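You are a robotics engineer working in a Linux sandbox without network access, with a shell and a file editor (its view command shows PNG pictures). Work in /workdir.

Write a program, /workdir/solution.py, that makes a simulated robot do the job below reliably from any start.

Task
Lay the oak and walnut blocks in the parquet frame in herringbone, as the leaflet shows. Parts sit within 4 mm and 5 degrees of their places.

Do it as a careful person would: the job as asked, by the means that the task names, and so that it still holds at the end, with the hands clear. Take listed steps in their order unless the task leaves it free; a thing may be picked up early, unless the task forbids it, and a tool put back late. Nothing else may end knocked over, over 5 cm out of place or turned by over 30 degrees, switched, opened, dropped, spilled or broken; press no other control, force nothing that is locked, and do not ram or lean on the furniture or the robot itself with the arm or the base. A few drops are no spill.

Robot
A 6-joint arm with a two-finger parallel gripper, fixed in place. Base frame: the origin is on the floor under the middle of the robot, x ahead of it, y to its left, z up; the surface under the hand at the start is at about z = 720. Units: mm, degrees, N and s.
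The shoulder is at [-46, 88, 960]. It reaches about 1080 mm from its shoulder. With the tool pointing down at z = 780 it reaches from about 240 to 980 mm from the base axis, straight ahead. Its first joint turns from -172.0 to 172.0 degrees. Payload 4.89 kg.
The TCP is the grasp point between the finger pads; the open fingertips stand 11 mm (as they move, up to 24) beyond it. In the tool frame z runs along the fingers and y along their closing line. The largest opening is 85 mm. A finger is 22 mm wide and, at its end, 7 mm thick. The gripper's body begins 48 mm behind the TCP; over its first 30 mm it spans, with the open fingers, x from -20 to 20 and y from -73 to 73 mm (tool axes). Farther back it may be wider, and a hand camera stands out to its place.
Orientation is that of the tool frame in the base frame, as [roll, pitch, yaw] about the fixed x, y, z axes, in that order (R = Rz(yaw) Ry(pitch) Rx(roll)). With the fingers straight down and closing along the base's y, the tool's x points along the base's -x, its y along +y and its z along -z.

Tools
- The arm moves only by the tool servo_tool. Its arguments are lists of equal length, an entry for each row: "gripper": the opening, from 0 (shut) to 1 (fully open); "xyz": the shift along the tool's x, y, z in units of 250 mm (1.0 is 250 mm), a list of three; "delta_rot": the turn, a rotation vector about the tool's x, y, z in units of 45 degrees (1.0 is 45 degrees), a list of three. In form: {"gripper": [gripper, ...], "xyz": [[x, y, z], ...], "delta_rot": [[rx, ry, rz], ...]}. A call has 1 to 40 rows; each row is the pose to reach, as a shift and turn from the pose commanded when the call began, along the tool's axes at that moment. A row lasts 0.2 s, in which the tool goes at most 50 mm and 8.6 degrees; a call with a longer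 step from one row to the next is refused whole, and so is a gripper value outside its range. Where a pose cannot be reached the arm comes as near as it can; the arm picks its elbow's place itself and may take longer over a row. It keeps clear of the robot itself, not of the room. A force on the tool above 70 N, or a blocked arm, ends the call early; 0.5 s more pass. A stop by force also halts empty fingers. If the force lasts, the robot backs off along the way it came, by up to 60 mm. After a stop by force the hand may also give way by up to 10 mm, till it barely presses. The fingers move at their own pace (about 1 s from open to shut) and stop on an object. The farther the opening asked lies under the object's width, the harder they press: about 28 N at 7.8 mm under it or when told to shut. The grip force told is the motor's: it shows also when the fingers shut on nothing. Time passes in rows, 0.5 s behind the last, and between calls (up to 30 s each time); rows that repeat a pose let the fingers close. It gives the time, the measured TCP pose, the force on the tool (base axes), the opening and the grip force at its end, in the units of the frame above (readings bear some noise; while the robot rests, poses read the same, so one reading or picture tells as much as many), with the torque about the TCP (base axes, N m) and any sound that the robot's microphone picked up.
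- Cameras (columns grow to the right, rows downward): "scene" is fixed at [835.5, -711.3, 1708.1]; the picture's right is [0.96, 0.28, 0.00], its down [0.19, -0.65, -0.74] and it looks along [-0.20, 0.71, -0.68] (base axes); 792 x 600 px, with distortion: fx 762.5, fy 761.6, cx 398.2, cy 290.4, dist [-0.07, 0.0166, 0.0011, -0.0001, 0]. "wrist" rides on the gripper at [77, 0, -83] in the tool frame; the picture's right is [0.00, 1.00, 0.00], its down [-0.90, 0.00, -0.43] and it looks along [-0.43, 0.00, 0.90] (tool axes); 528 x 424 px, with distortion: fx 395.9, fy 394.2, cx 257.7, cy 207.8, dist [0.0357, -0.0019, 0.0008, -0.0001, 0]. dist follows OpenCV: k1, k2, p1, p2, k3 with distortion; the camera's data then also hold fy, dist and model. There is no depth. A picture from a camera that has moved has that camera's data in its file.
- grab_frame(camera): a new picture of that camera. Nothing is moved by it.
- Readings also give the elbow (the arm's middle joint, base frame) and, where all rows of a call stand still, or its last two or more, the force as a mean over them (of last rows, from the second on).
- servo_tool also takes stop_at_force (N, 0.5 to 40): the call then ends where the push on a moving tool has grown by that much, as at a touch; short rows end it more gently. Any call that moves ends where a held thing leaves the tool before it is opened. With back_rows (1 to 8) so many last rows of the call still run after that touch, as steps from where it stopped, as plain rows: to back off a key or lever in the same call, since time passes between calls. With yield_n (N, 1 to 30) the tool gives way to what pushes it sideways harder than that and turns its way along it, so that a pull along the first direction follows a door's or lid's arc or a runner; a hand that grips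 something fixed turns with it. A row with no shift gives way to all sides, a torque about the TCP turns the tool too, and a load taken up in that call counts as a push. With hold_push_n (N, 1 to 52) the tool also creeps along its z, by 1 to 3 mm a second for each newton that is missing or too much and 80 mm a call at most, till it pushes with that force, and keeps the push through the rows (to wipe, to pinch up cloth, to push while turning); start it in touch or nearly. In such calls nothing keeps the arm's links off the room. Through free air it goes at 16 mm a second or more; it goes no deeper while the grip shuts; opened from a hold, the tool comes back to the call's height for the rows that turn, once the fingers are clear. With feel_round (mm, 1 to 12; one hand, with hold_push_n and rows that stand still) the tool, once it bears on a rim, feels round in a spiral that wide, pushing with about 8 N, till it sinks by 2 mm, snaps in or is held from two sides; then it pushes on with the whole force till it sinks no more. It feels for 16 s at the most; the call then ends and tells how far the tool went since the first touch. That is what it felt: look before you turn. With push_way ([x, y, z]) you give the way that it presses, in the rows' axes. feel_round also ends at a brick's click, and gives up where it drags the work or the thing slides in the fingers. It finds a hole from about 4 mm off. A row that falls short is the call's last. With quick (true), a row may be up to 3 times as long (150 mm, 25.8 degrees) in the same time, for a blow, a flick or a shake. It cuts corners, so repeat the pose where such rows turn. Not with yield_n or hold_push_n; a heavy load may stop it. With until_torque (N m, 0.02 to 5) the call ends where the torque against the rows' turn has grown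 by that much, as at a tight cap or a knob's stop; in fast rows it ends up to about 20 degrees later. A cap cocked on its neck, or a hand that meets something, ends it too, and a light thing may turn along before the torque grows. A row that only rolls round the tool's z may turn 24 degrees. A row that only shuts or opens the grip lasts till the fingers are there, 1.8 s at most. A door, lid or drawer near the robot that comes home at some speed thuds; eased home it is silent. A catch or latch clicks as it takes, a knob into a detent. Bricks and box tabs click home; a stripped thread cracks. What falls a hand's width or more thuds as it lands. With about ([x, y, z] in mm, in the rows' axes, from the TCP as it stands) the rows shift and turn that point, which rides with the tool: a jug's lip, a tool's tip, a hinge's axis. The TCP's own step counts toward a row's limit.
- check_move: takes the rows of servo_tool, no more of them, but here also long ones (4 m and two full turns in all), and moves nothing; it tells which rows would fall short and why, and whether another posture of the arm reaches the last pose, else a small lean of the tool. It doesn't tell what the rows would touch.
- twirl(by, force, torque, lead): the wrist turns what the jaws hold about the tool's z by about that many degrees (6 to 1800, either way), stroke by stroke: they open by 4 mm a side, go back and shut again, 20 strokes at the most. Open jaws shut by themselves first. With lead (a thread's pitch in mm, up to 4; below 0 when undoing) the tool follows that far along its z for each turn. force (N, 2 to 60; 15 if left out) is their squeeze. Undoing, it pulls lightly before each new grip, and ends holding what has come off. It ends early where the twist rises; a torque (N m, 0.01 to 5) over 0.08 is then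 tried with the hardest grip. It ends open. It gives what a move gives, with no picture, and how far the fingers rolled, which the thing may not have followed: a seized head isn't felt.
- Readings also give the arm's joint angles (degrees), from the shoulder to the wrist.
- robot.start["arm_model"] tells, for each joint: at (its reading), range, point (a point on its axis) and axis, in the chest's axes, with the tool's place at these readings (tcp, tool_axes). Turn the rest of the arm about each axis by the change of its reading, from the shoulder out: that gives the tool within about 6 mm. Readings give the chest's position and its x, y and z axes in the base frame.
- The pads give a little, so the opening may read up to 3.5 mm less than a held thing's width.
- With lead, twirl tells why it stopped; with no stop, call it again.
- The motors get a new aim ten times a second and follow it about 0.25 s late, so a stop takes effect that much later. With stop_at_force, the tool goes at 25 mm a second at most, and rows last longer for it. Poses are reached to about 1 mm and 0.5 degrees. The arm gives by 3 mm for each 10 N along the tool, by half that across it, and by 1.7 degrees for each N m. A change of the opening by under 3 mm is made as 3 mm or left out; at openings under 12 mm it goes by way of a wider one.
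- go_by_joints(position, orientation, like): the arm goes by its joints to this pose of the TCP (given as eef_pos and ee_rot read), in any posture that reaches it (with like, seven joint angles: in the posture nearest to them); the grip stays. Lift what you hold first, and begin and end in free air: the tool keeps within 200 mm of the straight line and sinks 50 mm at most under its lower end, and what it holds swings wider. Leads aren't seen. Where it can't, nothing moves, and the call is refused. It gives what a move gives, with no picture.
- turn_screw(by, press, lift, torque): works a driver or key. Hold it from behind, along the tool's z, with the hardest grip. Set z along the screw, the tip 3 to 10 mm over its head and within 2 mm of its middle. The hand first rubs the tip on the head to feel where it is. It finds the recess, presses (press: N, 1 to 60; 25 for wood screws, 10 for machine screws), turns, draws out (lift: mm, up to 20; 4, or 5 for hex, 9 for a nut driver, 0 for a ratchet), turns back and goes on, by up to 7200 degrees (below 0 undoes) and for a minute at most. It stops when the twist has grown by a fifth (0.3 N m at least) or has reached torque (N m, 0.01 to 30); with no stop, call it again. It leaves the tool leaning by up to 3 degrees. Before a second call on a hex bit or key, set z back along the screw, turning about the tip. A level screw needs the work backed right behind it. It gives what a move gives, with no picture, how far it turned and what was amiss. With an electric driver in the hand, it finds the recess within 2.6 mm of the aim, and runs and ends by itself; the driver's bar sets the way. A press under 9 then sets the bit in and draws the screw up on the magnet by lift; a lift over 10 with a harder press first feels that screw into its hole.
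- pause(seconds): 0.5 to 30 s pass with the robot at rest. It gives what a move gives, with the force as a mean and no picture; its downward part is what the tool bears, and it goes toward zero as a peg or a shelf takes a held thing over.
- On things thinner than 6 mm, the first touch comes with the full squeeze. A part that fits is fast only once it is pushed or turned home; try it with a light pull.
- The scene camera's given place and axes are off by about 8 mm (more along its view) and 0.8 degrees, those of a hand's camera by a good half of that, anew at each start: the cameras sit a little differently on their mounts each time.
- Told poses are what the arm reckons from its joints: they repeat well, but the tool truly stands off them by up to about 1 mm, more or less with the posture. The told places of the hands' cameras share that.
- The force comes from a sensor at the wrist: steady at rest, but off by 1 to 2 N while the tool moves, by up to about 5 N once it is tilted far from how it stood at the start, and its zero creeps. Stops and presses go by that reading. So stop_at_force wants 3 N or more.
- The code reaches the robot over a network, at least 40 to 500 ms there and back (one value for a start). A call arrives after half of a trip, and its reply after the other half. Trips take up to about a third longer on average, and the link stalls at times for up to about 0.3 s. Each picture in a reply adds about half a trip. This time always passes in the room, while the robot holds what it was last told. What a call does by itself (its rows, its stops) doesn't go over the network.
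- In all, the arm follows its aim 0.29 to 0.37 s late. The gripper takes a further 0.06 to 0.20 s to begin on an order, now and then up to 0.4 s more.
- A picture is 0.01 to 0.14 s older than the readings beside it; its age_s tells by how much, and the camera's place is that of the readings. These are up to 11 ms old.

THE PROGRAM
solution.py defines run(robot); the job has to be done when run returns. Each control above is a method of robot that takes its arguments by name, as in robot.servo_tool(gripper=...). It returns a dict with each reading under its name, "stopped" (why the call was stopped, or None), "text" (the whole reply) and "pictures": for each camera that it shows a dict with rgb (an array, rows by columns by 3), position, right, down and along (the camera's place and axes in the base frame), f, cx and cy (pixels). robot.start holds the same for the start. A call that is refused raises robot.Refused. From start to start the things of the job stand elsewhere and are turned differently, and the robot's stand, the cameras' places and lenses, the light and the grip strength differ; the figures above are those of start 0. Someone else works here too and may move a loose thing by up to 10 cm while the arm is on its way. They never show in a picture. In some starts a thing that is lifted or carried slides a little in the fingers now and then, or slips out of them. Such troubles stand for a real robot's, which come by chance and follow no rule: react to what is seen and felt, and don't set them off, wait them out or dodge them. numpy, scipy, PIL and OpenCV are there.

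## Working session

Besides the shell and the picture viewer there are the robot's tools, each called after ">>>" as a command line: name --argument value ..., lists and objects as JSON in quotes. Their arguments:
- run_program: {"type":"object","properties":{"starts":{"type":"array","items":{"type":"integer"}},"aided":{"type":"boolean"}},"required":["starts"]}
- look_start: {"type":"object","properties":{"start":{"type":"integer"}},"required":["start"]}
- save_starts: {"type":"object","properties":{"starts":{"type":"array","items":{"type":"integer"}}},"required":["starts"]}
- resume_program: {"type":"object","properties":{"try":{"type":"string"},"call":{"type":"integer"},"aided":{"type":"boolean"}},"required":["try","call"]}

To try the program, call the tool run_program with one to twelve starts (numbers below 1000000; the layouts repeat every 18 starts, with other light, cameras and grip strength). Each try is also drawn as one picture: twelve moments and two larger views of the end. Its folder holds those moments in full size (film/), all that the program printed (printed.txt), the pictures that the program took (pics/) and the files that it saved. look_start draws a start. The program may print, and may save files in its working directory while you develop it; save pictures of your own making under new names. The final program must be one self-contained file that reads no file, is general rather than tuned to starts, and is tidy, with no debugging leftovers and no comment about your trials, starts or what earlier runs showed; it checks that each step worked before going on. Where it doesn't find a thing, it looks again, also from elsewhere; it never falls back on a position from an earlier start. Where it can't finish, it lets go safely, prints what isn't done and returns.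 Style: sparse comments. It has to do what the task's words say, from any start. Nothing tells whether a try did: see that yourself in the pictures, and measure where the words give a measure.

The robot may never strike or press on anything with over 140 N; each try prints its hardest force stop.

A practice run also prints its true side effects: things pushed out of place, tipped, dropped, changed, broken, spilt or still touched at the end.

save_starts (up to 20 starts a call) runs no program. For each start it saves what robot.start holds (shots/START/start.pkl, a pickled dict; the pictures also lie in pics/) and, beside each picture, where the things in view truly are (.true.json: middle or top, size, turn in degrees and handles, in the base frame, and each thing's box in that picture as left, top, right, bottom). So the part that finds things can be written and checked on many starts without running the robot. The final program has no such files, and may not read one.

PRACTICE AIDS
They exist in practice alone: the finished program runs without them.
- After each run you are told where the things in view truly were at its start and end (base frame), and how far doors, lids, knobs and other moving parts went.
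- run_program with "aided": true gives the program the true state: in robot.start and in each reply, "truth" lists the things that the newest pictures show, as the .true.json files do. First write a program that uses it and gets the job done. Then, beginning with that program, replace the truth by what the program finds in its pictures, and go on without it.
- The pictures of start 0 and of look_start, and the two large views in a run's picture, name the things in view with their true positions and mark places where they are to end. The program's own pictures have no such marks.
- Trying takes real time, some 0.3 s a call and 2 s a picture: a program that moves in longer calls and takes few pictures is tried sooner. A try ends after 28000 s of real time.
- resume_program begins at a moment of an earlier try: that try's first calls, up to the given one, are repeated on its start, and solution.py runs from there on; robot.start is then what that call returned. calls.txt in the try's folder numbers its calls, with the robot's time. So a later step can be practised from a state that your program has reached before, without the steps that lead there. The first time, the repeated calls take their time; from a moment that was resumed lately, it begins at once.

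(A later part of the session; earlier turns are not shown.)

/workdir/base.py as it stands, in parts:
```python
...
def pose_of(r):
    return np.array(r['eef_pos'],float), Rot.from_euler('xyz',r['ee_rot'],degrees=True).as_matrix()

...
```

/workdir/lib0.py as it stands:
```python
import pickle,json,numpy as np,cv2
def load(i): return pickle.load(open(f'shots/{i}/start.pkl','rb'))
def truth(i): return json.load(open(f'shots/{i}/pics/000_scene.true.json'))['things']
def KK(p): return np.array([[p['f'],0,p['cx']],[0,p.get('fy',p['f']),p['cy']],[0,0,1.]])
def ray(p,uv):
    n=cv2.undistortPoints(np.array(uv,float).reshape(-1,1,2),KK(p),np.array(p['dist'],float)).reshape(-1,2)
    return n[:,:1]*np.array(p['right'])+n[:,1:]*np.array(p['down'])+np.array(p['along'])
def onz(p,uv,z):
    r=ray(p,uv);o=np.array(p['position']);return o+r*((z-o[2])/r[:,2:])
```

```bash
cd /workdir; head -28 runs/004_start0/printed.txt | cut -c1-170; python3 -c "
import pickle,cv2,numpy as np
from base import *
from lib0 import *
o=pickle.load(open('runs/004_start0/out.pkl','rb'))
S=[g for g in o if g['n']=='s']
w0=S[0]['pictures']['wrist']
# true shift: ECC on plane-rectified pictures using the first pose
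gx,gy=np.meshgrid(np.arange(-70,70,.25),np.arange(-140,-60,.25))
P=np.array([600,316,752.7])+gx.reshape(-1,1)*[.7071,-.7071,0]+gy.reshape(-1,1)*[.7071,.7071,0]
R=np.array([w0['right'],w0['down'],w0['along']]).T
uv=cv2.projectPoints((P-w0['position']-R@[-6,0,4])@R,np.zeros(3),np.zeros(3),KK(w0),w0['dist'])[0].reshape(*gx.shape,2).astype('f')
ims=[cv2.remap(g['pictures']['wrist']['rgb'][...,1],uv[...,0],uv[...,1],cv2.INTER_CUBIC).astype('f') for g in S]
m=((uv[...,1]>8)&(uv[...,0]>8)&(uv[...,0]<520)).astype('u1')
def rep(g):
    w=g['pictures']['wrist'];c=onz(w,[(264,60)],752)[0]
    p,R=pose_of(g['r']);r=R@np.array([-.43,0,.903])+R@np.array([-.903,0,-.43])*(60-207.8)/394;o=p+R@[77,0,-83];t=o+r*(752-o[2])/r[2]
    p,R=g['cmd'];r=R@np.array([-.43,0,.903])+R@np.array([-.903,0,-.43])*(60-207.8)/394;o=p+R@[77,0,-83];k=o+r*(752-o[2])/r[2]
    return c,t,k
r0=rep(S[0])
for g,im in zip(S,ims):
    W=np.eye(2,3,dtype='f');cv2.findTransformECC(ims[0],im,W,cv2.MOTION_EUCLIDEAN,(3,60,1e-6),m,3)
    q=(W@[280,90,1]-[280,90])*.25; d=-(q[0]*np.array([.7071,-.7071])+q[1]*np.array([.7071,.7071]))
    r=rep(g)
    print('img',d.round(2),round(np.degrees(W[0,1]),2),'cam',(r[0]-r0[0])[:2].round(2),'tcp',(r[1]-r0[1])[:2].round(2),'cmd',(r[2]-r0[2])[:2].round(2))
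G=[g['pictures']['wrist']['rgb'] for g in o if g['n'] in 'dg']
cv2.imwrite('v/a.png',np.vstack([np.hstack(G[i:i+3]) for i in (0,3,6,9)])[:,:,::-1])
"
```

```text
[0.3, 0, 0] [543.73 259.43 800.  ] [543.1, 259.5, 800.1] [179.9, 0.1, -135.0] [-0.4, -0.4, 0.4] None 42.8 0.0  6.9
[0.3, 0, 0] [544.03 259.43 800.  ] [544.1, 259.7, 799.9] [179.9, 0.1, -135.0] [-0.8, -0.1, 0.2] None 42.8 0.3  8.4
[0.3, 0, 0] [544.33 259.43 800.  ] [544.1, 259.7, 799.9] [179.9, 0.1, -135.0] [-0.6, -0.1, 0.3] None 42.8 0.1  9.8
[0, 0.3, 0] [544.33 259.73 800.  ] [544.1, 259.7, 799.9] [179.9, 0.1, -135.0] [-0.6, 0.0, 0.5] None 42.8 0.1  11.3
[0, 0.3, 0] [544.33 260.03 800.  ] [544.1, 259.7, 799.9] [179.9, 0.1, -135.0] [-0.8, 0.1, 0.4] None 42.8 0.1  12.8
[0, 0.3, 0] [544.33 260.33 800.  ] [544.1, 259.7, 799.9] [179.9, 0.1, -135.0] [-0.7, 0.0, 0.1] None 42.8 0.1  14.2
[0, -0.9, 0] [544.33 259.43 800.  ] [544.1, 259.7, 799.9] [179.9, 0.1, -135.0] [-0.7, -0.1, 0.6] None 42.8 0.0  15.7
[-0.9, 0, 0] [543.43 259.43 800.  ] [543.3, 259.4, 799.9] [179.9, 0.2, -135.0] [-0.5, 0.1, 0.1] None 42.8 0.0  17.2
0 [543.43 259.43 800.  ] [543.2, 259.7, 799.7] [179.9, 0.1, -135.0] [-0.6, -0.1, 0.5] [-0.15, 0.18, 0.25] 43.1 0.2  20.3
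1 [543.43 259.43 800.  ] [543.4, 259.6, 800.2] [179.9, 0.1, -135.0] [-0.5, 0.1, 0.4] [-0.2, 0.15, 0.1] 42.8 0.0  23.4
2 [543.43 259.43 800.  ] [543.3, 259.3, 800.5] [179.9, 0.1, -135.0] [-0.4, 0.4, 0.1] [-0.24, 0.26, 0.13] 43.1 0.0  26.5
0.2 [543.43 259.43 800.  ] [543.2, 259.4, 800.6] [179.9, 0.1, -135.0] [-0.2, 0.2, 0.1] None 43.1 0.0  28.0
0.2 [543.43 259.43 800.  ] [543.2, 259.4, 800.6] [179.9, 0.1, -134.5] [-0.2, 0.2, 0.0] None 43.1 0.1  29.4
0.2 [543.43 259.43 800.  ] [543.2, 259.4, 800.6] [179.9, 0.1, -134.5] [-0.7, 0.4, -0.1] None 43.1 0.1  30.9
-0.6 [543.43 259.43 800.  ] [543.2, 259.4, 800.6] [179.9, 0.1, -135.0] [-0.7, 0.3, 0.1] None 43.1 0.1  32.4
('touch', 0) [599.7 315.7 764.2] [599.7, 315.7, 764.2] [179.9, 0.1, -135.0] [-0.4, 0.0, 1.0] None 0.0 19.9 stopped in row 8: the force on 37.3
('touch', 20) [600.7 316.1 764.4] [600.7, 316.1, 764.4] [179.9, 0.1, -135.0] [-0.5, 0.1, 1.1] None 20.1 0.0 stopped in row 8: the force on 43.0
('touch', 35) [599.6 315.8 763.4] [599.6, 315.8, 763.4] [-179.8, -0.1, -135.0] [-0.5, -0.2, 1.2] None 35.3 0.7 stopped in row 9: the force on 48.9
('touch', 42) [600.  315.9 762.5] [600.0, 315.9, 762.5] [-179.7, -0.1, -135.0] [-0.4, 0.3, 0.8] None 41.9 0.2 stopped in row 9: the force on 54.8
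('touch', 50) [600.1 315.9 761.3] [600.1, 315.9, 761.3] [179.9, 0.1, -135.1] [-0.8, 0.8, 0.9] None 49.9 0.1 stopped in row 10: the force o 61.0
('touch', 60) [600.2 316.3 759.1] [600.2, 316.3, 759.1] [179.9, 0.1, -135.1] [-1.0, 0.3, 0.7] None 60.1 0.2 stopped in row 11: the force o 67.4
('touch', 85) [599.6 316.1 751.5] [599.6, 316.1, 751.5] [179.7, -0.3, -135.1] [-1.0, 0.4, 0.6] None 85.2 0.2 stopped in row 17: the force o 75.0
('push', 95) [667.17 248.83 769.  ] [666.6, 249.6, 769.0] [179.6, -0.1, -135.0] [-3.1, 1.6, 0.1] [-2.47, 1.21, 0.17] 0.0 15.4  82.2
('push', 97) [668.59 247.41 769.  ] [667.6, 248.4, 769.8] [179.6, 0.0, -135.0] [-4.4, 3.4, 1.7] [-4.43, 3.41, 1.6] 0.0 15.5  83.8
('push', 99) [670. 246. 769.] [669.3, 247.2, 770.8] [179.6, 0.0, -135.0] [-6.6, 3.6, 4.2] [-6.4, 3.57, 4.06] 0.0 15.1  85.5
('push', 100) [670.71 245.29 769.  ] [670.1, 246.7, 771.2] [179.6, 0.0, -135.0] [-6.3, 3.9, 5.1] [-6.3, 3.9, 5.03] 0.0 14.7  87.1
('push', 101) [671.42 244.58 769.  ] [671.3, 245.4, 771.4] [179.8, 0.0, -135.0] [-4.3, 2.3, 5.5] [-4.1, 2.13, 5.4] 0.0 15.5  88.8
('push', 102) [672.12 243.88 769.  ] [671.8, 244.8, 771.2] [179.8, 0.1, -135.1] [-3.6, 2.8, 5.0] [-3.54, 2.93, 4.88] 0.0 15.0  90.4
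img [-0. -0.] 0.0 cam [0. 0.] tcp [0. 0.] cmd [0. 0.]
img [0.03 0.02] -0.0 cam [0.01 0.01] tcp [0.01 0.01] cmd [0.3 0. ]
img [0.86 0.29] 0.17 cam [0.86 0.09] tcp [0.99 0.19] cmd [0.6 0. ]
img [0.86 0.28] 0.17 cam [0.87 0.1 ] tcp [0.99 0.19] cmd [0.9 0. ]
img [0.86 0.28] 0.16 cam [0.86 0.1 ] tcp [0.99 0.19] cmd [0.9 0.3]
img [0.86 0.29] 0.16 cam [0.87 0.1 ] tcp [0.99 0.19] cmd [0.9 0.6]
img [0.86 0.29] 0.17 cam [0.87 0.1 ] tcp [0.99 0.19] cmd [0.9 0.9]
img [0.86 0.28] 0.16 cam [0.87 0.09] tcp [0.99 0.19] cmd [0.9 0. ]
img [0.02 0.03] -0.0 cam [-0.01  0.13] tcp [ 0.25 -0.05] cmd [-0.  0.]
img [0.1  0.16] -0.02 cam [0.18 0.32] tcp [0.08 0.18] cmd [0. 0.]
img [0.14 0.19] -0.01 cam [0.09 0.24] tcp [0.31 0.11] cmd [0. 0.]
img [0.12 0.17] 0.01 cam [0.1  0.26] tcp [ 0.23 -0.17] cmd [0. 0.]
img [0.13 0.23] -0.01 cam [0.1  0.26] tcp [ 0.14 -0.06] cmd [ 0.16 -0.16]
img [ 0.39 -0.02] 0.37 cam [ 0.31 -0.53] tcp [ 0.54 -0.47] cmd [ 0.33 -0.32]
img [ 0.38 -0.02] 0.37 cam [ 0.31 -0.53] tcp [ 0.54 -0.47] cmd [ 0.49 -0.48]
img [0.12 0.21] -0.01 cam [ 0.03 -0.08] tcp [ 0.14 -0.06] cmd [0. 0.]
```

View /workdir/v/a.png

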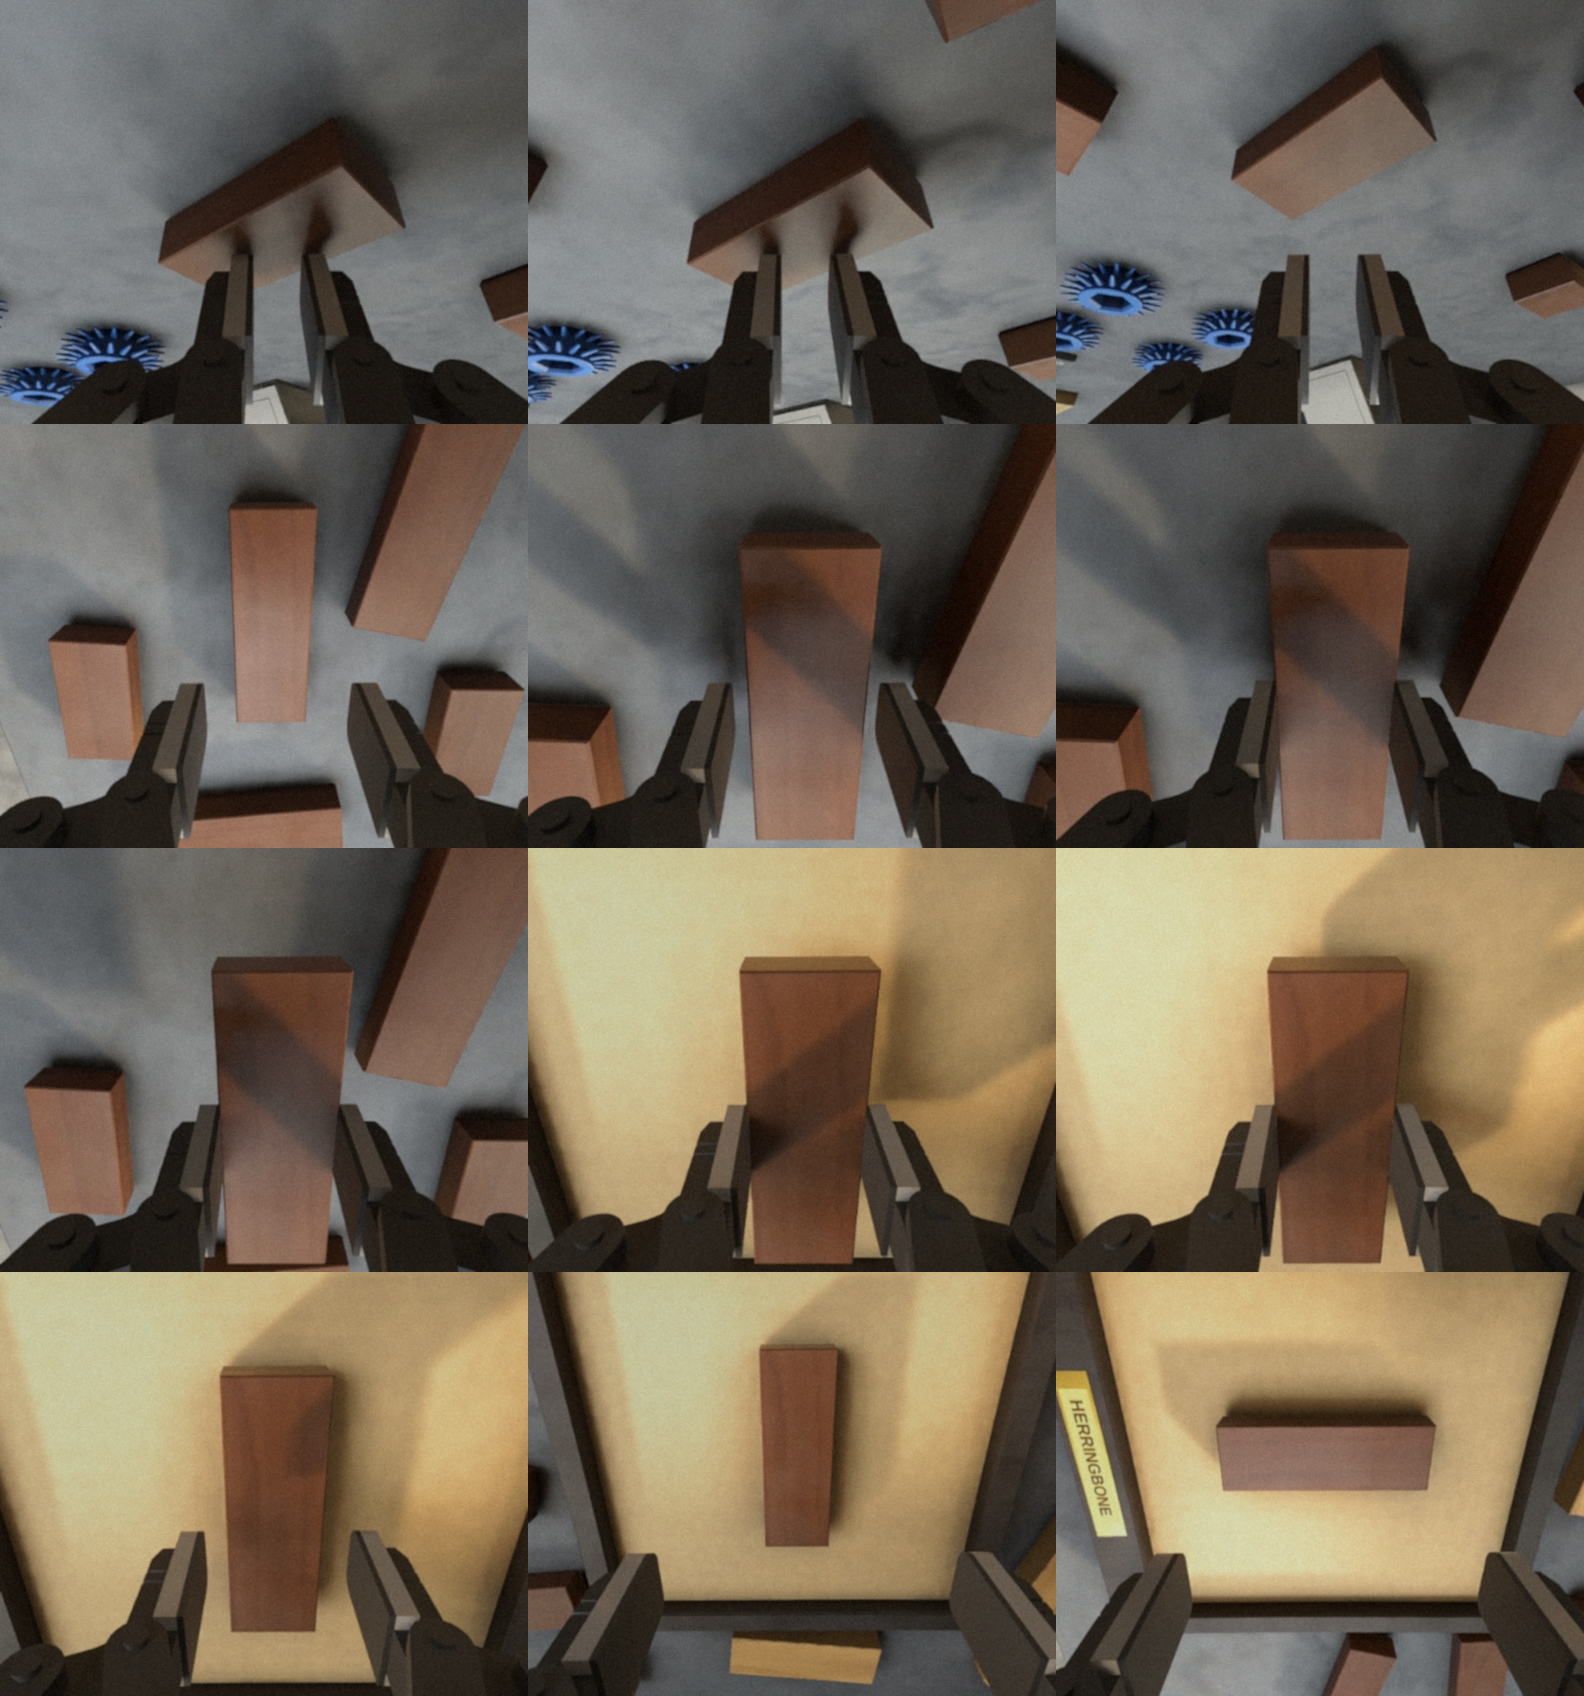

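```bash
cd /workdir
cat > p1_geom.py <<'E'
"""Lays the oak and walnut blocks in the parquet frame, in the order of the leaflet."""
import cv2
import numpy as np
from scipy.optimize import least_squares
from scipy.spatial.transform import Rotation

UP = np.array([0.0, 0.0, 1.0])
TABLE = 720.0
CELL, THICK = 35.0, 20.0

# The frame, about the middle of its floor: x to the right, y away from the label.
INNER, OUTER, FRONT = 105.7, 119.4, 131.5
FLOOR, RIM = 20.0, 12.0
LABEL = (-45.2, 45.2, -127.5, -111.3)

# wood, first column, first row (from the far left corner), length in cells
LEAFLET = [
    ("oak", 0, 0, 2), ("oak", 0, 1, 1),
    ("walnut", 1, 1, 3), ("walnut", 2, 0, 3),
    ("walnut", 0, 2, 3), ("walnut", 3, 0, 2),
    ("walnut", 4, 0, 1), ("oak", 5, 0, 1),
    ("oak", 4, 1, 2), ("oak", 3, 2, 3),
    ("oak", 2, 3, 3), ("oak", 1, 4, 3),
    ("oak", 0, 5, 3), ("walnut", 3, 5, 1),
    ("walnut", 4, 4, 2), ("walnut", 5, 3, 3),
]


# ---------------------------------------------------------------- geometry

def turn(axis, degrees):
    return Rotation.from_euler(axis, degrees, degrees=True).as_matrix()


def spin(vector):
    return Rotation.from_rotvec(vector, degrees=True).as_matrix()


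def way(degrees):
    return np.array([np.cos(np.radians(degrees)), np.sin(np.radians(degrees)), 0.0])


def bearing(v):
    return float(np.degrees(np.arctan2(v[1], v[0])))


def wrap(degrees, period=360.0):
    return (degrees + period / 2) % period - period / 2


def flat(v):
    return float(np.hypot(v[0], v[1]))


def at_height(p, z):
    return np.array([p[0], p[1], z])


def tool_axes(heading, lean=0.0):
    """Fingers down, the camera looking toward the heading, the tips leaning that way."""
    return turn("z", heading) @ turn("y", -lean) @ np.diag([-1.0, 1.0, -1.0])


def tip_length(opening):
    """How far the fingertips stand beyond the TCP."""
    return float(np.interp(opening, [0, 20, 35, 42, 50, 60, 85],
                           [24.2, 24.4, 23.4, 22.5, 21.3, 19.1, 11.5]))


def rectangle(x0, x1, y0, y1, z=0.0):
    return np.array([[x0, y0, z], [x1, y0, z], [x1, y1, z], [x0, y1, z]], float)


def box_corners(x0, x1, y0, y1, z0, z1):
    return np.vstack([rectangle(x0, x1, y0, y1, z0), rectangle(x0, x1, y0, y1, z1)])


def gap(a, b):
    """Room between two convex outlines seen from above; below zero where they overlap."""
    a, b = a[:, :2], b[:, :2]
    sides = np.vstack([np.roll(a, 1, 0) - a, np.roll(b, 1, 0) - b])
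    sides = sides[np.hypot(*sides.T) > 1e-6]
    normals = sides[:, ::-1] * [1, -1] / np.hypot(*sides.T)[:, None]
    pa, pb = a @ normals.T, b @ normals.T
    return float(np.maximum(pa.min(0) - pb.max(0), pb.min(0) - pa.max(0)).max())


class Pose:
    def __init__(self, p, R):
        self.p, self.R = np.array(p, float), np.array(R, float)

    def __mul__(self, other):
        return Pose(self.p + self.R @ other.p, self.R @ other.R)

    def inverse(self):
        return Pose(-self.R.T @ self.p, self.R.T)

    def world(self, points):
        return np.asarray(points, float) @ self.R.T + self.p

    def local(self, points):
        return (np.asarray(points, float) - self.p) @ self.R

    def nudged(self, d):
        """Shifted by d[:3] and turned by d[3:], in its own axes."""
        return self * Pose(d[:3], spin(d[3:]))

    @property
    def yaw(self):
        return bearing(self.R[:, 0])


def level(p, yaw):
    return Pose(p, turn("z", yaw))


def tool_pose(reading):
    return Pose(reading["eef_pos"], turn("xyz", reading["ee_rot"]))


def camera_pose(picture):
    u, _, vt = np.linalg.svd(np.array([picture[k] for k in ("right", "down", "along")]).T)
    return Pose(picture["position"], u @ vt)

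E
cat > p2_view.py <<'E'

# ---------------------------------------------------------------- pictures

class View:
    """A picture with its lens and place."""

    def __init__(self, picture, pose, tool=None, opening=None):
        self.rgb = np.asarray(picture["rgb"], np.float32)
        self.f = np.array([picture["f"], picture.get("fy", picture["f"])], float)
        self.c = np.array([picture["cx"], picture["cy"]], float)
        self.dist = np.array(picture.get("dist", np.zeros(5)), float)
        self.pose, self.tool = pose, tool
        self.free = np.zeros(self.rgb.shape[:2], np.float32)
        self.free[2:-2, 2:-2] = 1
        if tool is not None:
            self.hide_fingers(opening)
        self.colour = self.table_relative_colour()

    def pixels(self, points):
        q = self.pose.local(points)
        depth = np.maximum(q[..., 2], 1.0)
        x, y = np.clip(q[..., 0] / depth, -1.4, 1.4), np.clip(q[..., 1] / depth, -1.4, 1.4)
        k1, k2, p1, p2, k3 = self.dist[:5]
        r = x * x + y * y
        s = 1 + r * (k1 + r * (k2 + r * k3))
        return np.stack([x * s + 2 * p1 * x * y + p2 * (r + 2 * x * x),
                         y * s + p1 * (r + 2 * y * y) + 2 * p2 * x * y], -1) * self.f + self.c

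    def rays(self, pixels):
        lens = np.array([[self.f[0], 0, self.c[0]], [0, self.f[1], self.c[1]], [0, 0, 1]])
        xy = cv2.undistortPoints(pixels.reshape(-1, 1, 2).astype(float), lens, self.dist)
        return np.c_[xy.reshape(-1, 2), np.ones(len(xy))]

    def outline(self, points, grow=0):
        mask = np.zeros(self.free.shape, np.uint8)
        cv2.fillConvexPoly(mask, cv2.convexHull(self.pixels(points).round().astype(np.int32)), 1)
        if grow:
            mask = cv2.dilate(mask, np.ones((2 * grow + 1, 2 * grow + 1), np.uint8))
        return mask > 0

    def hide(self, points, grow=3):
        self.free[self.outline(points, grow)] = 0

    def hide_fingers(self, opening):
        tip, y = tip_length(opening), opening / 2
        for side in (-1, 1):
            pad = box_corners(-12, 12, side * y, side * (y + 8), tip - 40, tip + 1)
            back = box_corners(-9, 9, side * (y + 4), side * (y + 16), tip - 50, tip - 10)
            link = np.vstack([rectangle(-16, 16, side * (y + 2), side * (y + 24), tip - 42),
                              rectangle(-19, 19, side * 15, side * 75, -48)])
            for part in (pad, back, link):
                self.hide(self.tool.world(part))

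    def table_relative_colour(self):
        """Logs of red over green and of green over blue, zero on the grey table."""
        logs = np.log(cv2.GaussianBlur(self.rgb, (0, 0), 1.0) + 12)
        colour = logs[..., :2] - logs[..., 1:]
        some = colour[::4, ::4][(self.free[::4, ::4] > 0) & (logs[::4, ::4, 1] > 3.9)]
        grey = some[np.abs(some).max(1) < 0.16]
        if len(grey) > 200:
            grey = grey[grey.sum(1) <= np.percentile(grey.sum(1), 60)]
            colour -= np.median(grey, 0)
        return colour

    def sample(self, image, pixels):
        pixels = np.asarray(pixels, np.float32)
        pixels = pixels[None] if pixels.ndim == 2 else pixels
        return cv2.remap(image, pixels[..., 0], pixels[..., 1], cv2.INTER_LINEAR)

    def at(self, image, points):
        values = self.sample(image, self.pixels(points))
        return values[0] if np.ndim(points) == 2 else values

    def sees(self, points):
        return self.at(self.free, points) > 0.99

    def wood(self):
        """From 0 on the table to 1 on wood."""
        red, yellow = self.colour[..., 0], self.colour[..., 1]
        return np.clip((red + 0.15 * yellow - 0.05) / 0.12, 0, 1)


def grid(pose, half_x, half_y, step):
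    x, y = np.meshgrid(np.arange(-half_x, half_x + step / 2, step),
                       np.arange(-half_y, half_y + step / 2, step))
    return pose.world(np.stack([x, y, np.zeros_like(x)], -1))


def spot_frame(view, around, reach):
    """The frame's rough pose: a wooden square in a dark border, with a label on one side."""
    step, half = 3.0, 135.0
    points = grid(level(around + RIM / 2 * UP, 0), reach + half * 1.5, reach + half * 1.5, step)
    free = view.at(view.free, points)
    light = np.log(view.at(view.rgb[..., 0].copy(), points) + 12)
    warm = np.clip(view.at(view.colour, points).sum(-1) / 0.3, 0, 1)
    light = np.clip(light - cv2.blur(light * free, (61, 61)) / (cv2.blur(free, (61, 61)) + 1e-3), -0.5, 0.5)
    image = ((warm - 0.5 + light) * free).astype(np.float32)
    best = (-np.inf,)
    for yaw in np.arange(0, 90, 3.0):
        edge = np.abs(grid(level(np.zeros(3), -yaw), 171, 171, step)[..., :2]).max(-1)
        inside, near, rail = edge < INNER - 2, np.abs(edge - INNER + 9) < 7, np.abs(edge - INNER - 7) < 6
        kernel = (inside / inside.sum() + near / near.sum()) / 2 - rail / rail.sum()
        score = cv2.filter2D(image, -1, kernel.astype(np.float32), borderType=cv2.BORDER_CONSTANT)
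        spot = np.unravel_index(score.argmax(), score.shape)
        if score[spot] > best[0]:
            best = (score[spot], at_height(points[spot], around[2]), yaw)
    score, middle, yaw = best
    plate = grid(level([0, (LABEL[2] + LABEL[3]) / 2, RIM], 0), 38, 6, 2.0)
    poses = [level(middle, yaw + 90 * k) for k in range(4)]
    yellow = [np.mean(view.at(view.colour, p.world(plate))[..., 1] * view.sees(p.world(plate))) for p in poses]
    order = np.argsort(yellow)
    return poses[order[-1]], float(score), float(yellow[order[-1]] - yellow[order[-2]])

E
cat p1_geom.py p2_view.py > S.py
cat > t1.py <<'E'
from S import *
import lib0,time,glob,sys
out=[]
for i in sorted(int(p.split('/')[1]) for p in glob.glob('shots/*')):
    s=lib0.load(i);p=s['pictures']['scene'];v=View(p,camera_pose(p));t=time.time()
    F,sc,lab=spot_frame(v,np.array([500,100,740.]),600)
    T=lib0.truth(i)
    L=np.array([F.local(x['centre']) for x in T if 'block' in x['name']])
    print(i,F.p.round(),round(wrap(F.yaw)),round(sc,2),round(lab,2),round(time.time()-t,1),L.min(0)[:2].round(),L.max(0)[:2].round())
    g=grid(Pose(F.world([0,60,-20]),F.R),640,340,3.3)[::-1]
    if i<18: out.append(v.at(v.rgb,g))
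cv2.imwrite('v/a.png',np.vstack([np.hstack(out[i:i+3]) for i in range(0,18,3)])[:,:,::-1])
E
python3 t1.py
```

```text
0 [604. 296. 740.] -45 0.99 0.52 0.7 [-436. -122.] [371. 249.]
1 [628. 438. 740.] -45 1.1 0.56 0.6 [-441. -171.] [411. 202.]
2 [628. 428. 740.] -45 1.11 0.49 0.6 [-448. -168.] [414. 274.]
3 [484. 354. 740.] -45 1.05 0.55 0.6 [-425. -103.] [429. 274.]
4 [484. 374. 740.] -45 1.02 0.56 0.6 [-429. -168.] [433. 166.]
5 [582. 276. 740.] -45 1.08 0.55 0.7 [-445. -172.] [410. 191.]
6 [588. 324. 740.] -45 1.13 0.53 1.1 [-395. -135.] [407. 258.]
7 [528. 462. 740.] -45 1.14 0.53 0.7 [-417. -165.] [404. 288.]
8 [544. 416. 740.] -45 1.04 0.27 0.6 [-450. -151.] [399. 247.]
9 [568. 338. 740.] -45 1.09 0.47 0.6 [-465. -164.] [413. 189.]
10 [588. 452. 740.] -45 1.13 0.48 0.6 [-407. -137.] [397. 186.]
11 [636. 350. 740.] -45 1.09 0.52 0.6 [-446. -167.] [356. 235.]
12 [600. 498. 740.] -45 1.15 0.52 0.6 [-473. -179.] [358. 151.]
13 [516. 348. 740.] -45 0.89 0.57 0.6 [-323. -183.] [409. 248.]
14 [588. 374. 740.] -45 1.28 0.4 0.7 [-431. -151.] [384. 266.]
15 [574. 498. 740.] -45 1.11 0.46 0.7 [-459. -183.] [390. 245.]
16 [574. 414. 740.] -45 1.04 0.22 0.6 [-450. -170.] [395. 214.]
17 [666. 396. 740.] -45 1.01 0.48 0.6 [-371. -165.] [412. 186.][ WARN:0@13.247] global loadsave.cpp:1063 imwrite_ Unsupported depth image for selected encoder is fallbacked to CV_8U.
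```

View /workdir/v/a.png

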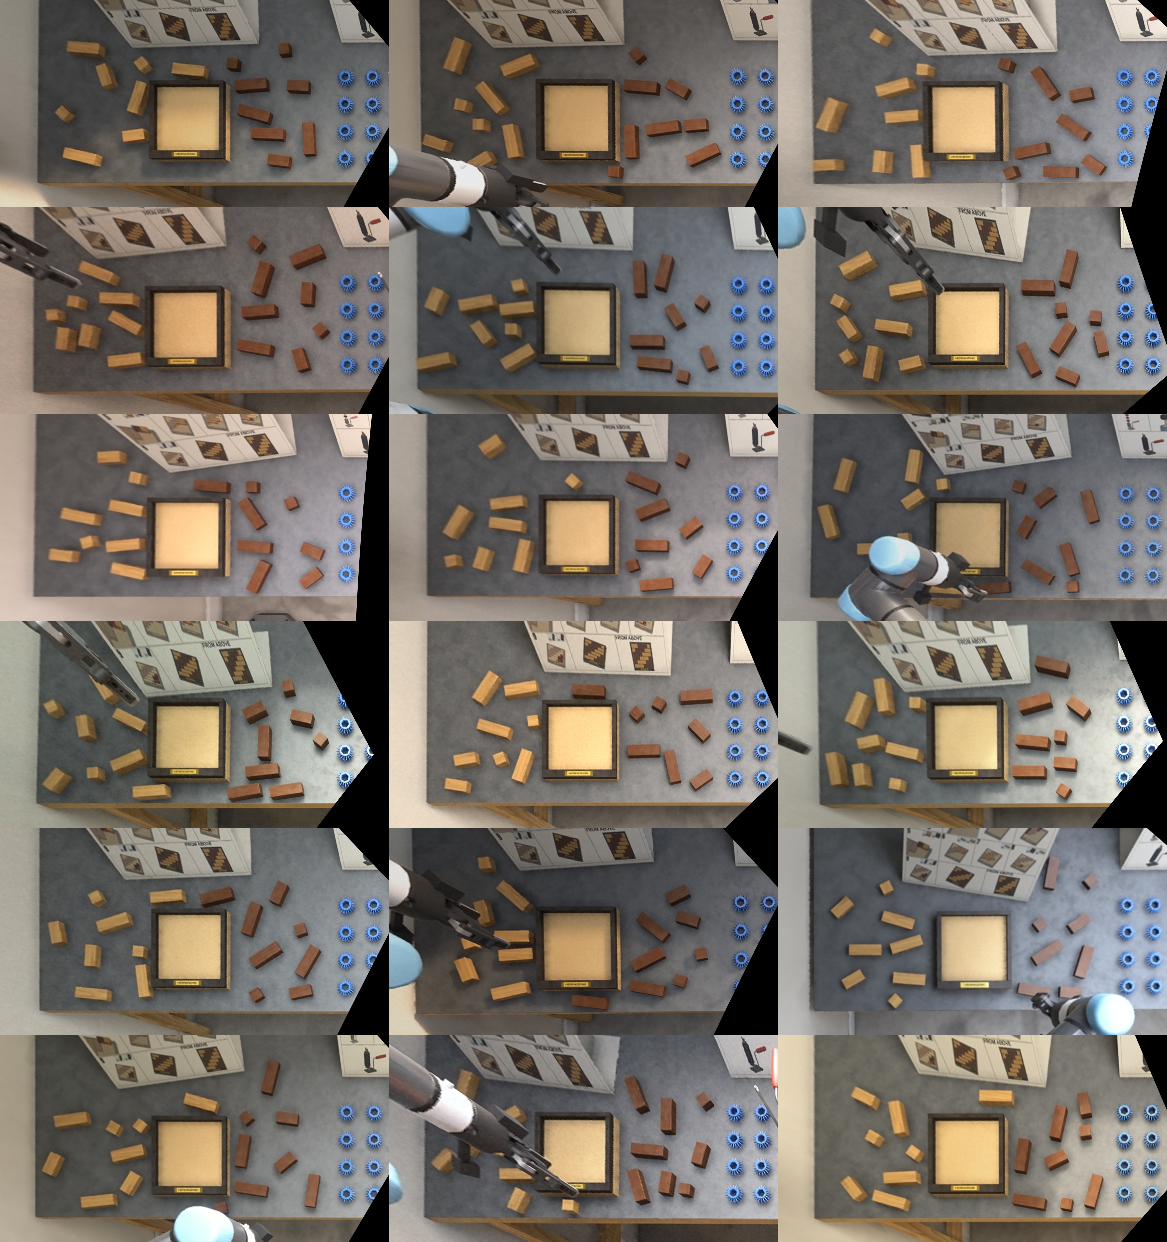

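```bash
cd /workdir; cat > p4_arm.py <<'E'

# ---------------------------------------------------------------- the arm

class Trouble(Exception):
    """A step did not work."""


class Dropped(Trouble):
    """The block left the fingers."""


class Arm:
    def __init__(self, robot):
        self.robot, self.reading = robot, robot.start
        self.aim = self.tool
        self.opening = min(85.0, robot.start["grip_width"])
        self.mount = self.tool.inverse() * camera_pose(robot.start["pictures"]["wrist"])
        self.carrying = False
        model = robot.start["arm_model"]
        joints = np.array(model["point"], float) + robot.start["chest position"]
        tcp = np.array(model["tcp"], float) + robot.start["chest position"]
        across, outward = np.array(model["axis"][1]), np.array(model["axis"][5])
        links = np.diff(joints[[1, 3, 4]], axis=0)
        self.hub = joints[0]
        self.span = np.linalg.norm(links - np.outer(links @ across, across), axis=1).sum()
        self.offset = (joints[6] - self.hub) @ across
        self.wrist = abs((joints[6] - joints[4]) @ outward)
        self.hand = np.linalg.norm(np.cross(tcp - joints[5], outward))

    @property
    def tool(self):
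        return tool_pose(self.reading)

    @property
    def heading(self):
        return bearing(self.aim.R[:, 1]) - 90

    @property
    def lean(self):
        return float(np.degrees(np.arcsin(self.aim.R[:, 2] @ way(self.heading))))

    @property
    def force(self):
        return np.array(self.reading.get("mean force") or self.reading["ft_force"], float)

    def azimuth(self, p):
        """The heading of the arm's own plane when it reaches for p."""
        d = np.asarray(p) - self.hub
        return bearing(d) - np.degrees(np.arcsin(min(1.0, self.offset / flat(d))))

    def reaches(self, p, heading=None, lean=0.0):
        heading = self.azimuth(p) if heading is None else heading
        along = tool_axes(heading, lean)[:, 2]
        wrist = np.asarray(p) - self.hand * along
        azimuth = self.azimuth(wrist)
        across = way(azimuth + 90)
        out = np.cross(along, across)
        end = wrist - self.wrist * out / np.linalg.norm(out) - self.offset * across - self.hub
        return (np.linalg.norm(end) < self.span - 5 and flat(wrist - self.hub) > 290
                and abs(wrap(heading - azimuth)) < 160)

    def within_reach(self, p, lean=0.0):
        """p, or the nearest point toward the robot that can be reached."""
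        p = np.array(p, float)
        back = way(self.azimuth(p)) * (-4 if flat(p - self.hub) > 500 else 4)
        for _ in range(150):
            if self.reaches(p, None, lean):
                break
            p += back
        return p

    def send(self, poses, guard):
        back = self.aim.inverse()
        steps = [back * pose for pose in poses]
        options = {"stop_at_force": guard} if guard else {}
        self.reading = self.robot.servo_tool(
            gripper=[self.opening / 85] * len(steps),
            xyz=[(s.p / 250).tolist() for s in steps],
            delta_rot=[(Rotation.from_matrix(s.R).as_rotvec(degrees=True) / 45).tolist() for s in steps],
            **options)
        self.aim = self.tool if self.reading["stopped"] else poses[-1]
        if self.carrying and self.reading["grip_width"] < CELL - 6:
            self.carrying = False
            raise Dropped("the block slipped out")
        if self.reading["stopped"] and not guard:
            raise Trouble("the arm was stopped: " + self.reading["stopped"])
        return bool(self.reading["stopped"])

    def go(self, p, heading=None, lean=None, opening=None, step=36.0, guard=None, rest=1):
        """Moves in a straight line; with a guard, tells whether a touch ended the move."""
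        p, start = np.array(p, float), self.aim.p
        heading = self.heading if heading is None else heading
        lean = self.lean if lean is None else lean
        first, last = (self.azimuth(q) + wrap(h - self.azimuth(q))
                       for q, h in ((start, self.heading), (p, heading)))
        self.opening = self.opening if opening is None else opening
        swing = np.hypot(last - first, lean - self.lean)
        count = max(1, int(np.ceil(max(np.linalg.norm(p - start) / step, swing / 8))))
        poses = [Pose(start + (p - start) * k,
                      tool_axes(first + (last - first) * k, self.lean + (lean - self.lean) * k))
                 for k in np.arange(1, count + 1) / count]
        poses += poses[-1:] * rest
        size = 40 if swing < 160 else 18
        for k in range(0, len(poses), size):
            if self.send(poses[k:k + size], guard):
                return True
        return False

    def trust_reading(self):
        """In free air, draws the reckoned aim toward where the tool is told to be."""
        miss = self.aim.inverse() * self.tool
        self.aim = self.aim.nudged(np.r_[miss.p, Rotation.from_matrix(miss.R).as_rotvec(degrees=True)] / 2)

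    def fingers(self, opening):
        change = abs(max(opening, CELL if opening == 0 else 0) - self.reading["grip_width"])
        self.go(self.aim.p, opening=opening, rest=3 + int(change / 20))

    def look(self):
        picture = self.robot.grab_frame(camera="wrist")["pictures"]["wrist"]
        return View(picture, self.tool * self.mount, self.tool, self.reading["grip_width"])

    def look_from_afar(self):
        picture = self.robot.grab_frame(camera="scene")["pictures"]["scene"]
        return View(picture, camera_pose(picture))

E
cat > collect.py <<'E'
import pickle,time
def run(robot):
    a=Arm(robot);pic=robot.start['pictures']['scene']
    F,_,_=spot_frame(View(pic,camera_pose(pic)),np.array([500,100,740.]),600)
    out=[];h0=F.yaw+90
    def pic(n):
        g=robot.grab_frame(camera='wrist');g['r']={k:v for k,v in a.reading.items() if k!='truth'};g['n']=n;out.append(g)
    a.go(at_height(a.aim.p,1020))
    for h,z in((90,200),(0,210),(-90,160)):
        a.go(a.within_reach(F.world([0,0,z])-way(h0+h)*50),h0+h);print(a.aim.p-a.tool.p,wrap(a.heading-bearing(a.tool.R[:,1])+90));pic('c')
    a.go(a.within_reach(F.world([0,-50,280])),h0)
    for x,y in((300,60),(310,-130),(0,-130),(-310,-130),(-300,60)):
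        if (x,y)==(300,60): a.go(a.within_reach(F.world([300,-60,280])),h0)
        a.go(a.within_reach(F.world([x,y,280])),h0);print(a.aim.p-a.tool.p,wrap(a.heading-bearing(a.tool.R[:,1])+90));pic('s')
    a.go(a.within_reach(F.world([-250,0,240])),h0+90);pic('w')
    pickle.dump(dict(out=out,F=(F.p,F.R),start=robot.start),open('out.pkl','wb'))
E
cat p1_geom.py p2_view.py p4_arm.py collect.py > solution.py
```

```text
(no output)
```

>>> run_program --starts '[2]' --aided true

```text
start 2: the program ran to its end; ended at 46 s after 21 calls; force stops 0; side effects: none; picture: runs/005_start2/film.png
truly, at the start (base frame, mm): short oak block middle [212.0, 647.0, 730.0], turned -42.0 degrees; square oak block middle [629.0, 814.0, 730.0], turned 12.0 degrees; long walnut block middle [709.0, 209.0, 730.0], turned -34.0 degrees; long walnut block middle [859.0, 167.0, 730.0], turned -79.0 degrees; long walnut block middle [726.0, 95.0, 730.0], turned -47.0 degrees; short walnut block middle [819.0, 35.0, 730.0], turned 100.0 degrees; square walnut block middle [612.0, 207.0, 730.0], turned -25.0 degrees; square oak block middle [653.0, 637.0, 730.0], turned -50.0 degrees; short oak block middle [345.0, 529.0, 730.0], turned -141.0 degrees; long oak block middle [431.0, 443.0, 730.0], turned 49.0 degrees; long oak block middle [499.0, 579.0, 730.0], turned -40.0 degrees; long oak block middle [338.0, 751.0, 730.0], turned -158.0 degrees; long oak block middle [546.0, 665.0, 730.0], turned -29.0 degrees; square walnut block middle [850.0, 463.0, 730.0], turned -153.0 degrees; short walnut block middle [953.0, 223.0, 730.0], turned 146.0 degrees; long walnut block middle [897.0, 332.0, 730.0], turned -101.0 degrees
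truly, at the end (base frame, mm): short oak block middle [212.0, 647.0, 730.0], turned -42.0 degrees; square oak block middle [629.0, 814.0, 730.0], turned 12.0 degrees; long walnut block middle [709.0, 209.0, 730.0], turned -34.0 degrees; long walnut block middle [859.0, 167.0, 730.0], turned -79.0 degrees; long walnut block middle [726.0, 95.0, 730.0], turned -47.0 degrees; short walnut block middle [819.0, 35.0, 730.0], turned 100.0 degrees; square walnut block middle [612.0, 207.0, 730.0], turned -25.0 degrees; square oak block middle [653.0, 637.0, 730.0], turned -50.0 degrees; short oak block middle [345.0, 529.0, 730.0], turned -141.0 degrees; long oak block middle [431.0, 443.0, 730.0], turned 49.0 degrees; long oak block middle [499.0, 579.0, 730.0], turned -40.0 degrees; long oak block middle [338.0, 751.0, 730.0], turned -158.0 degrees; long oak block middle [546.0, 665.0, 730.0], turned -29.0 degrees; square walnut block middle [850.0, 463.0, 730.0], turned -153.0 degrees; short walnut block middle [953.0, 223.0, 730.0], turned 146.0 degrees; long walnut block middle [897.0, 332.0, 730.0], turned -101.0 degrees
[-0.34466094  0.24466094  0.5       ] 0.0
[-0.05533906  0.24466094  0.        ] -0.09999999999999432
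[-0.25533906 -0.34466094  0.2       ] 0.09965093450404083
[-0.04155877 -0.20562748  0.        ] -0.20034906549597054
[-0.12077939 -0.42698372  0.4       ] -0.20034906549599896
[-0.42388155 -0.02388155 -0.2       ] -0.20034906549597054
[ 0.17301628  0.27922061 -0.1       ] -0.20017453301380783
[-0.10562748  0.25844123 -0.1       ] -0.20034906709094003
```

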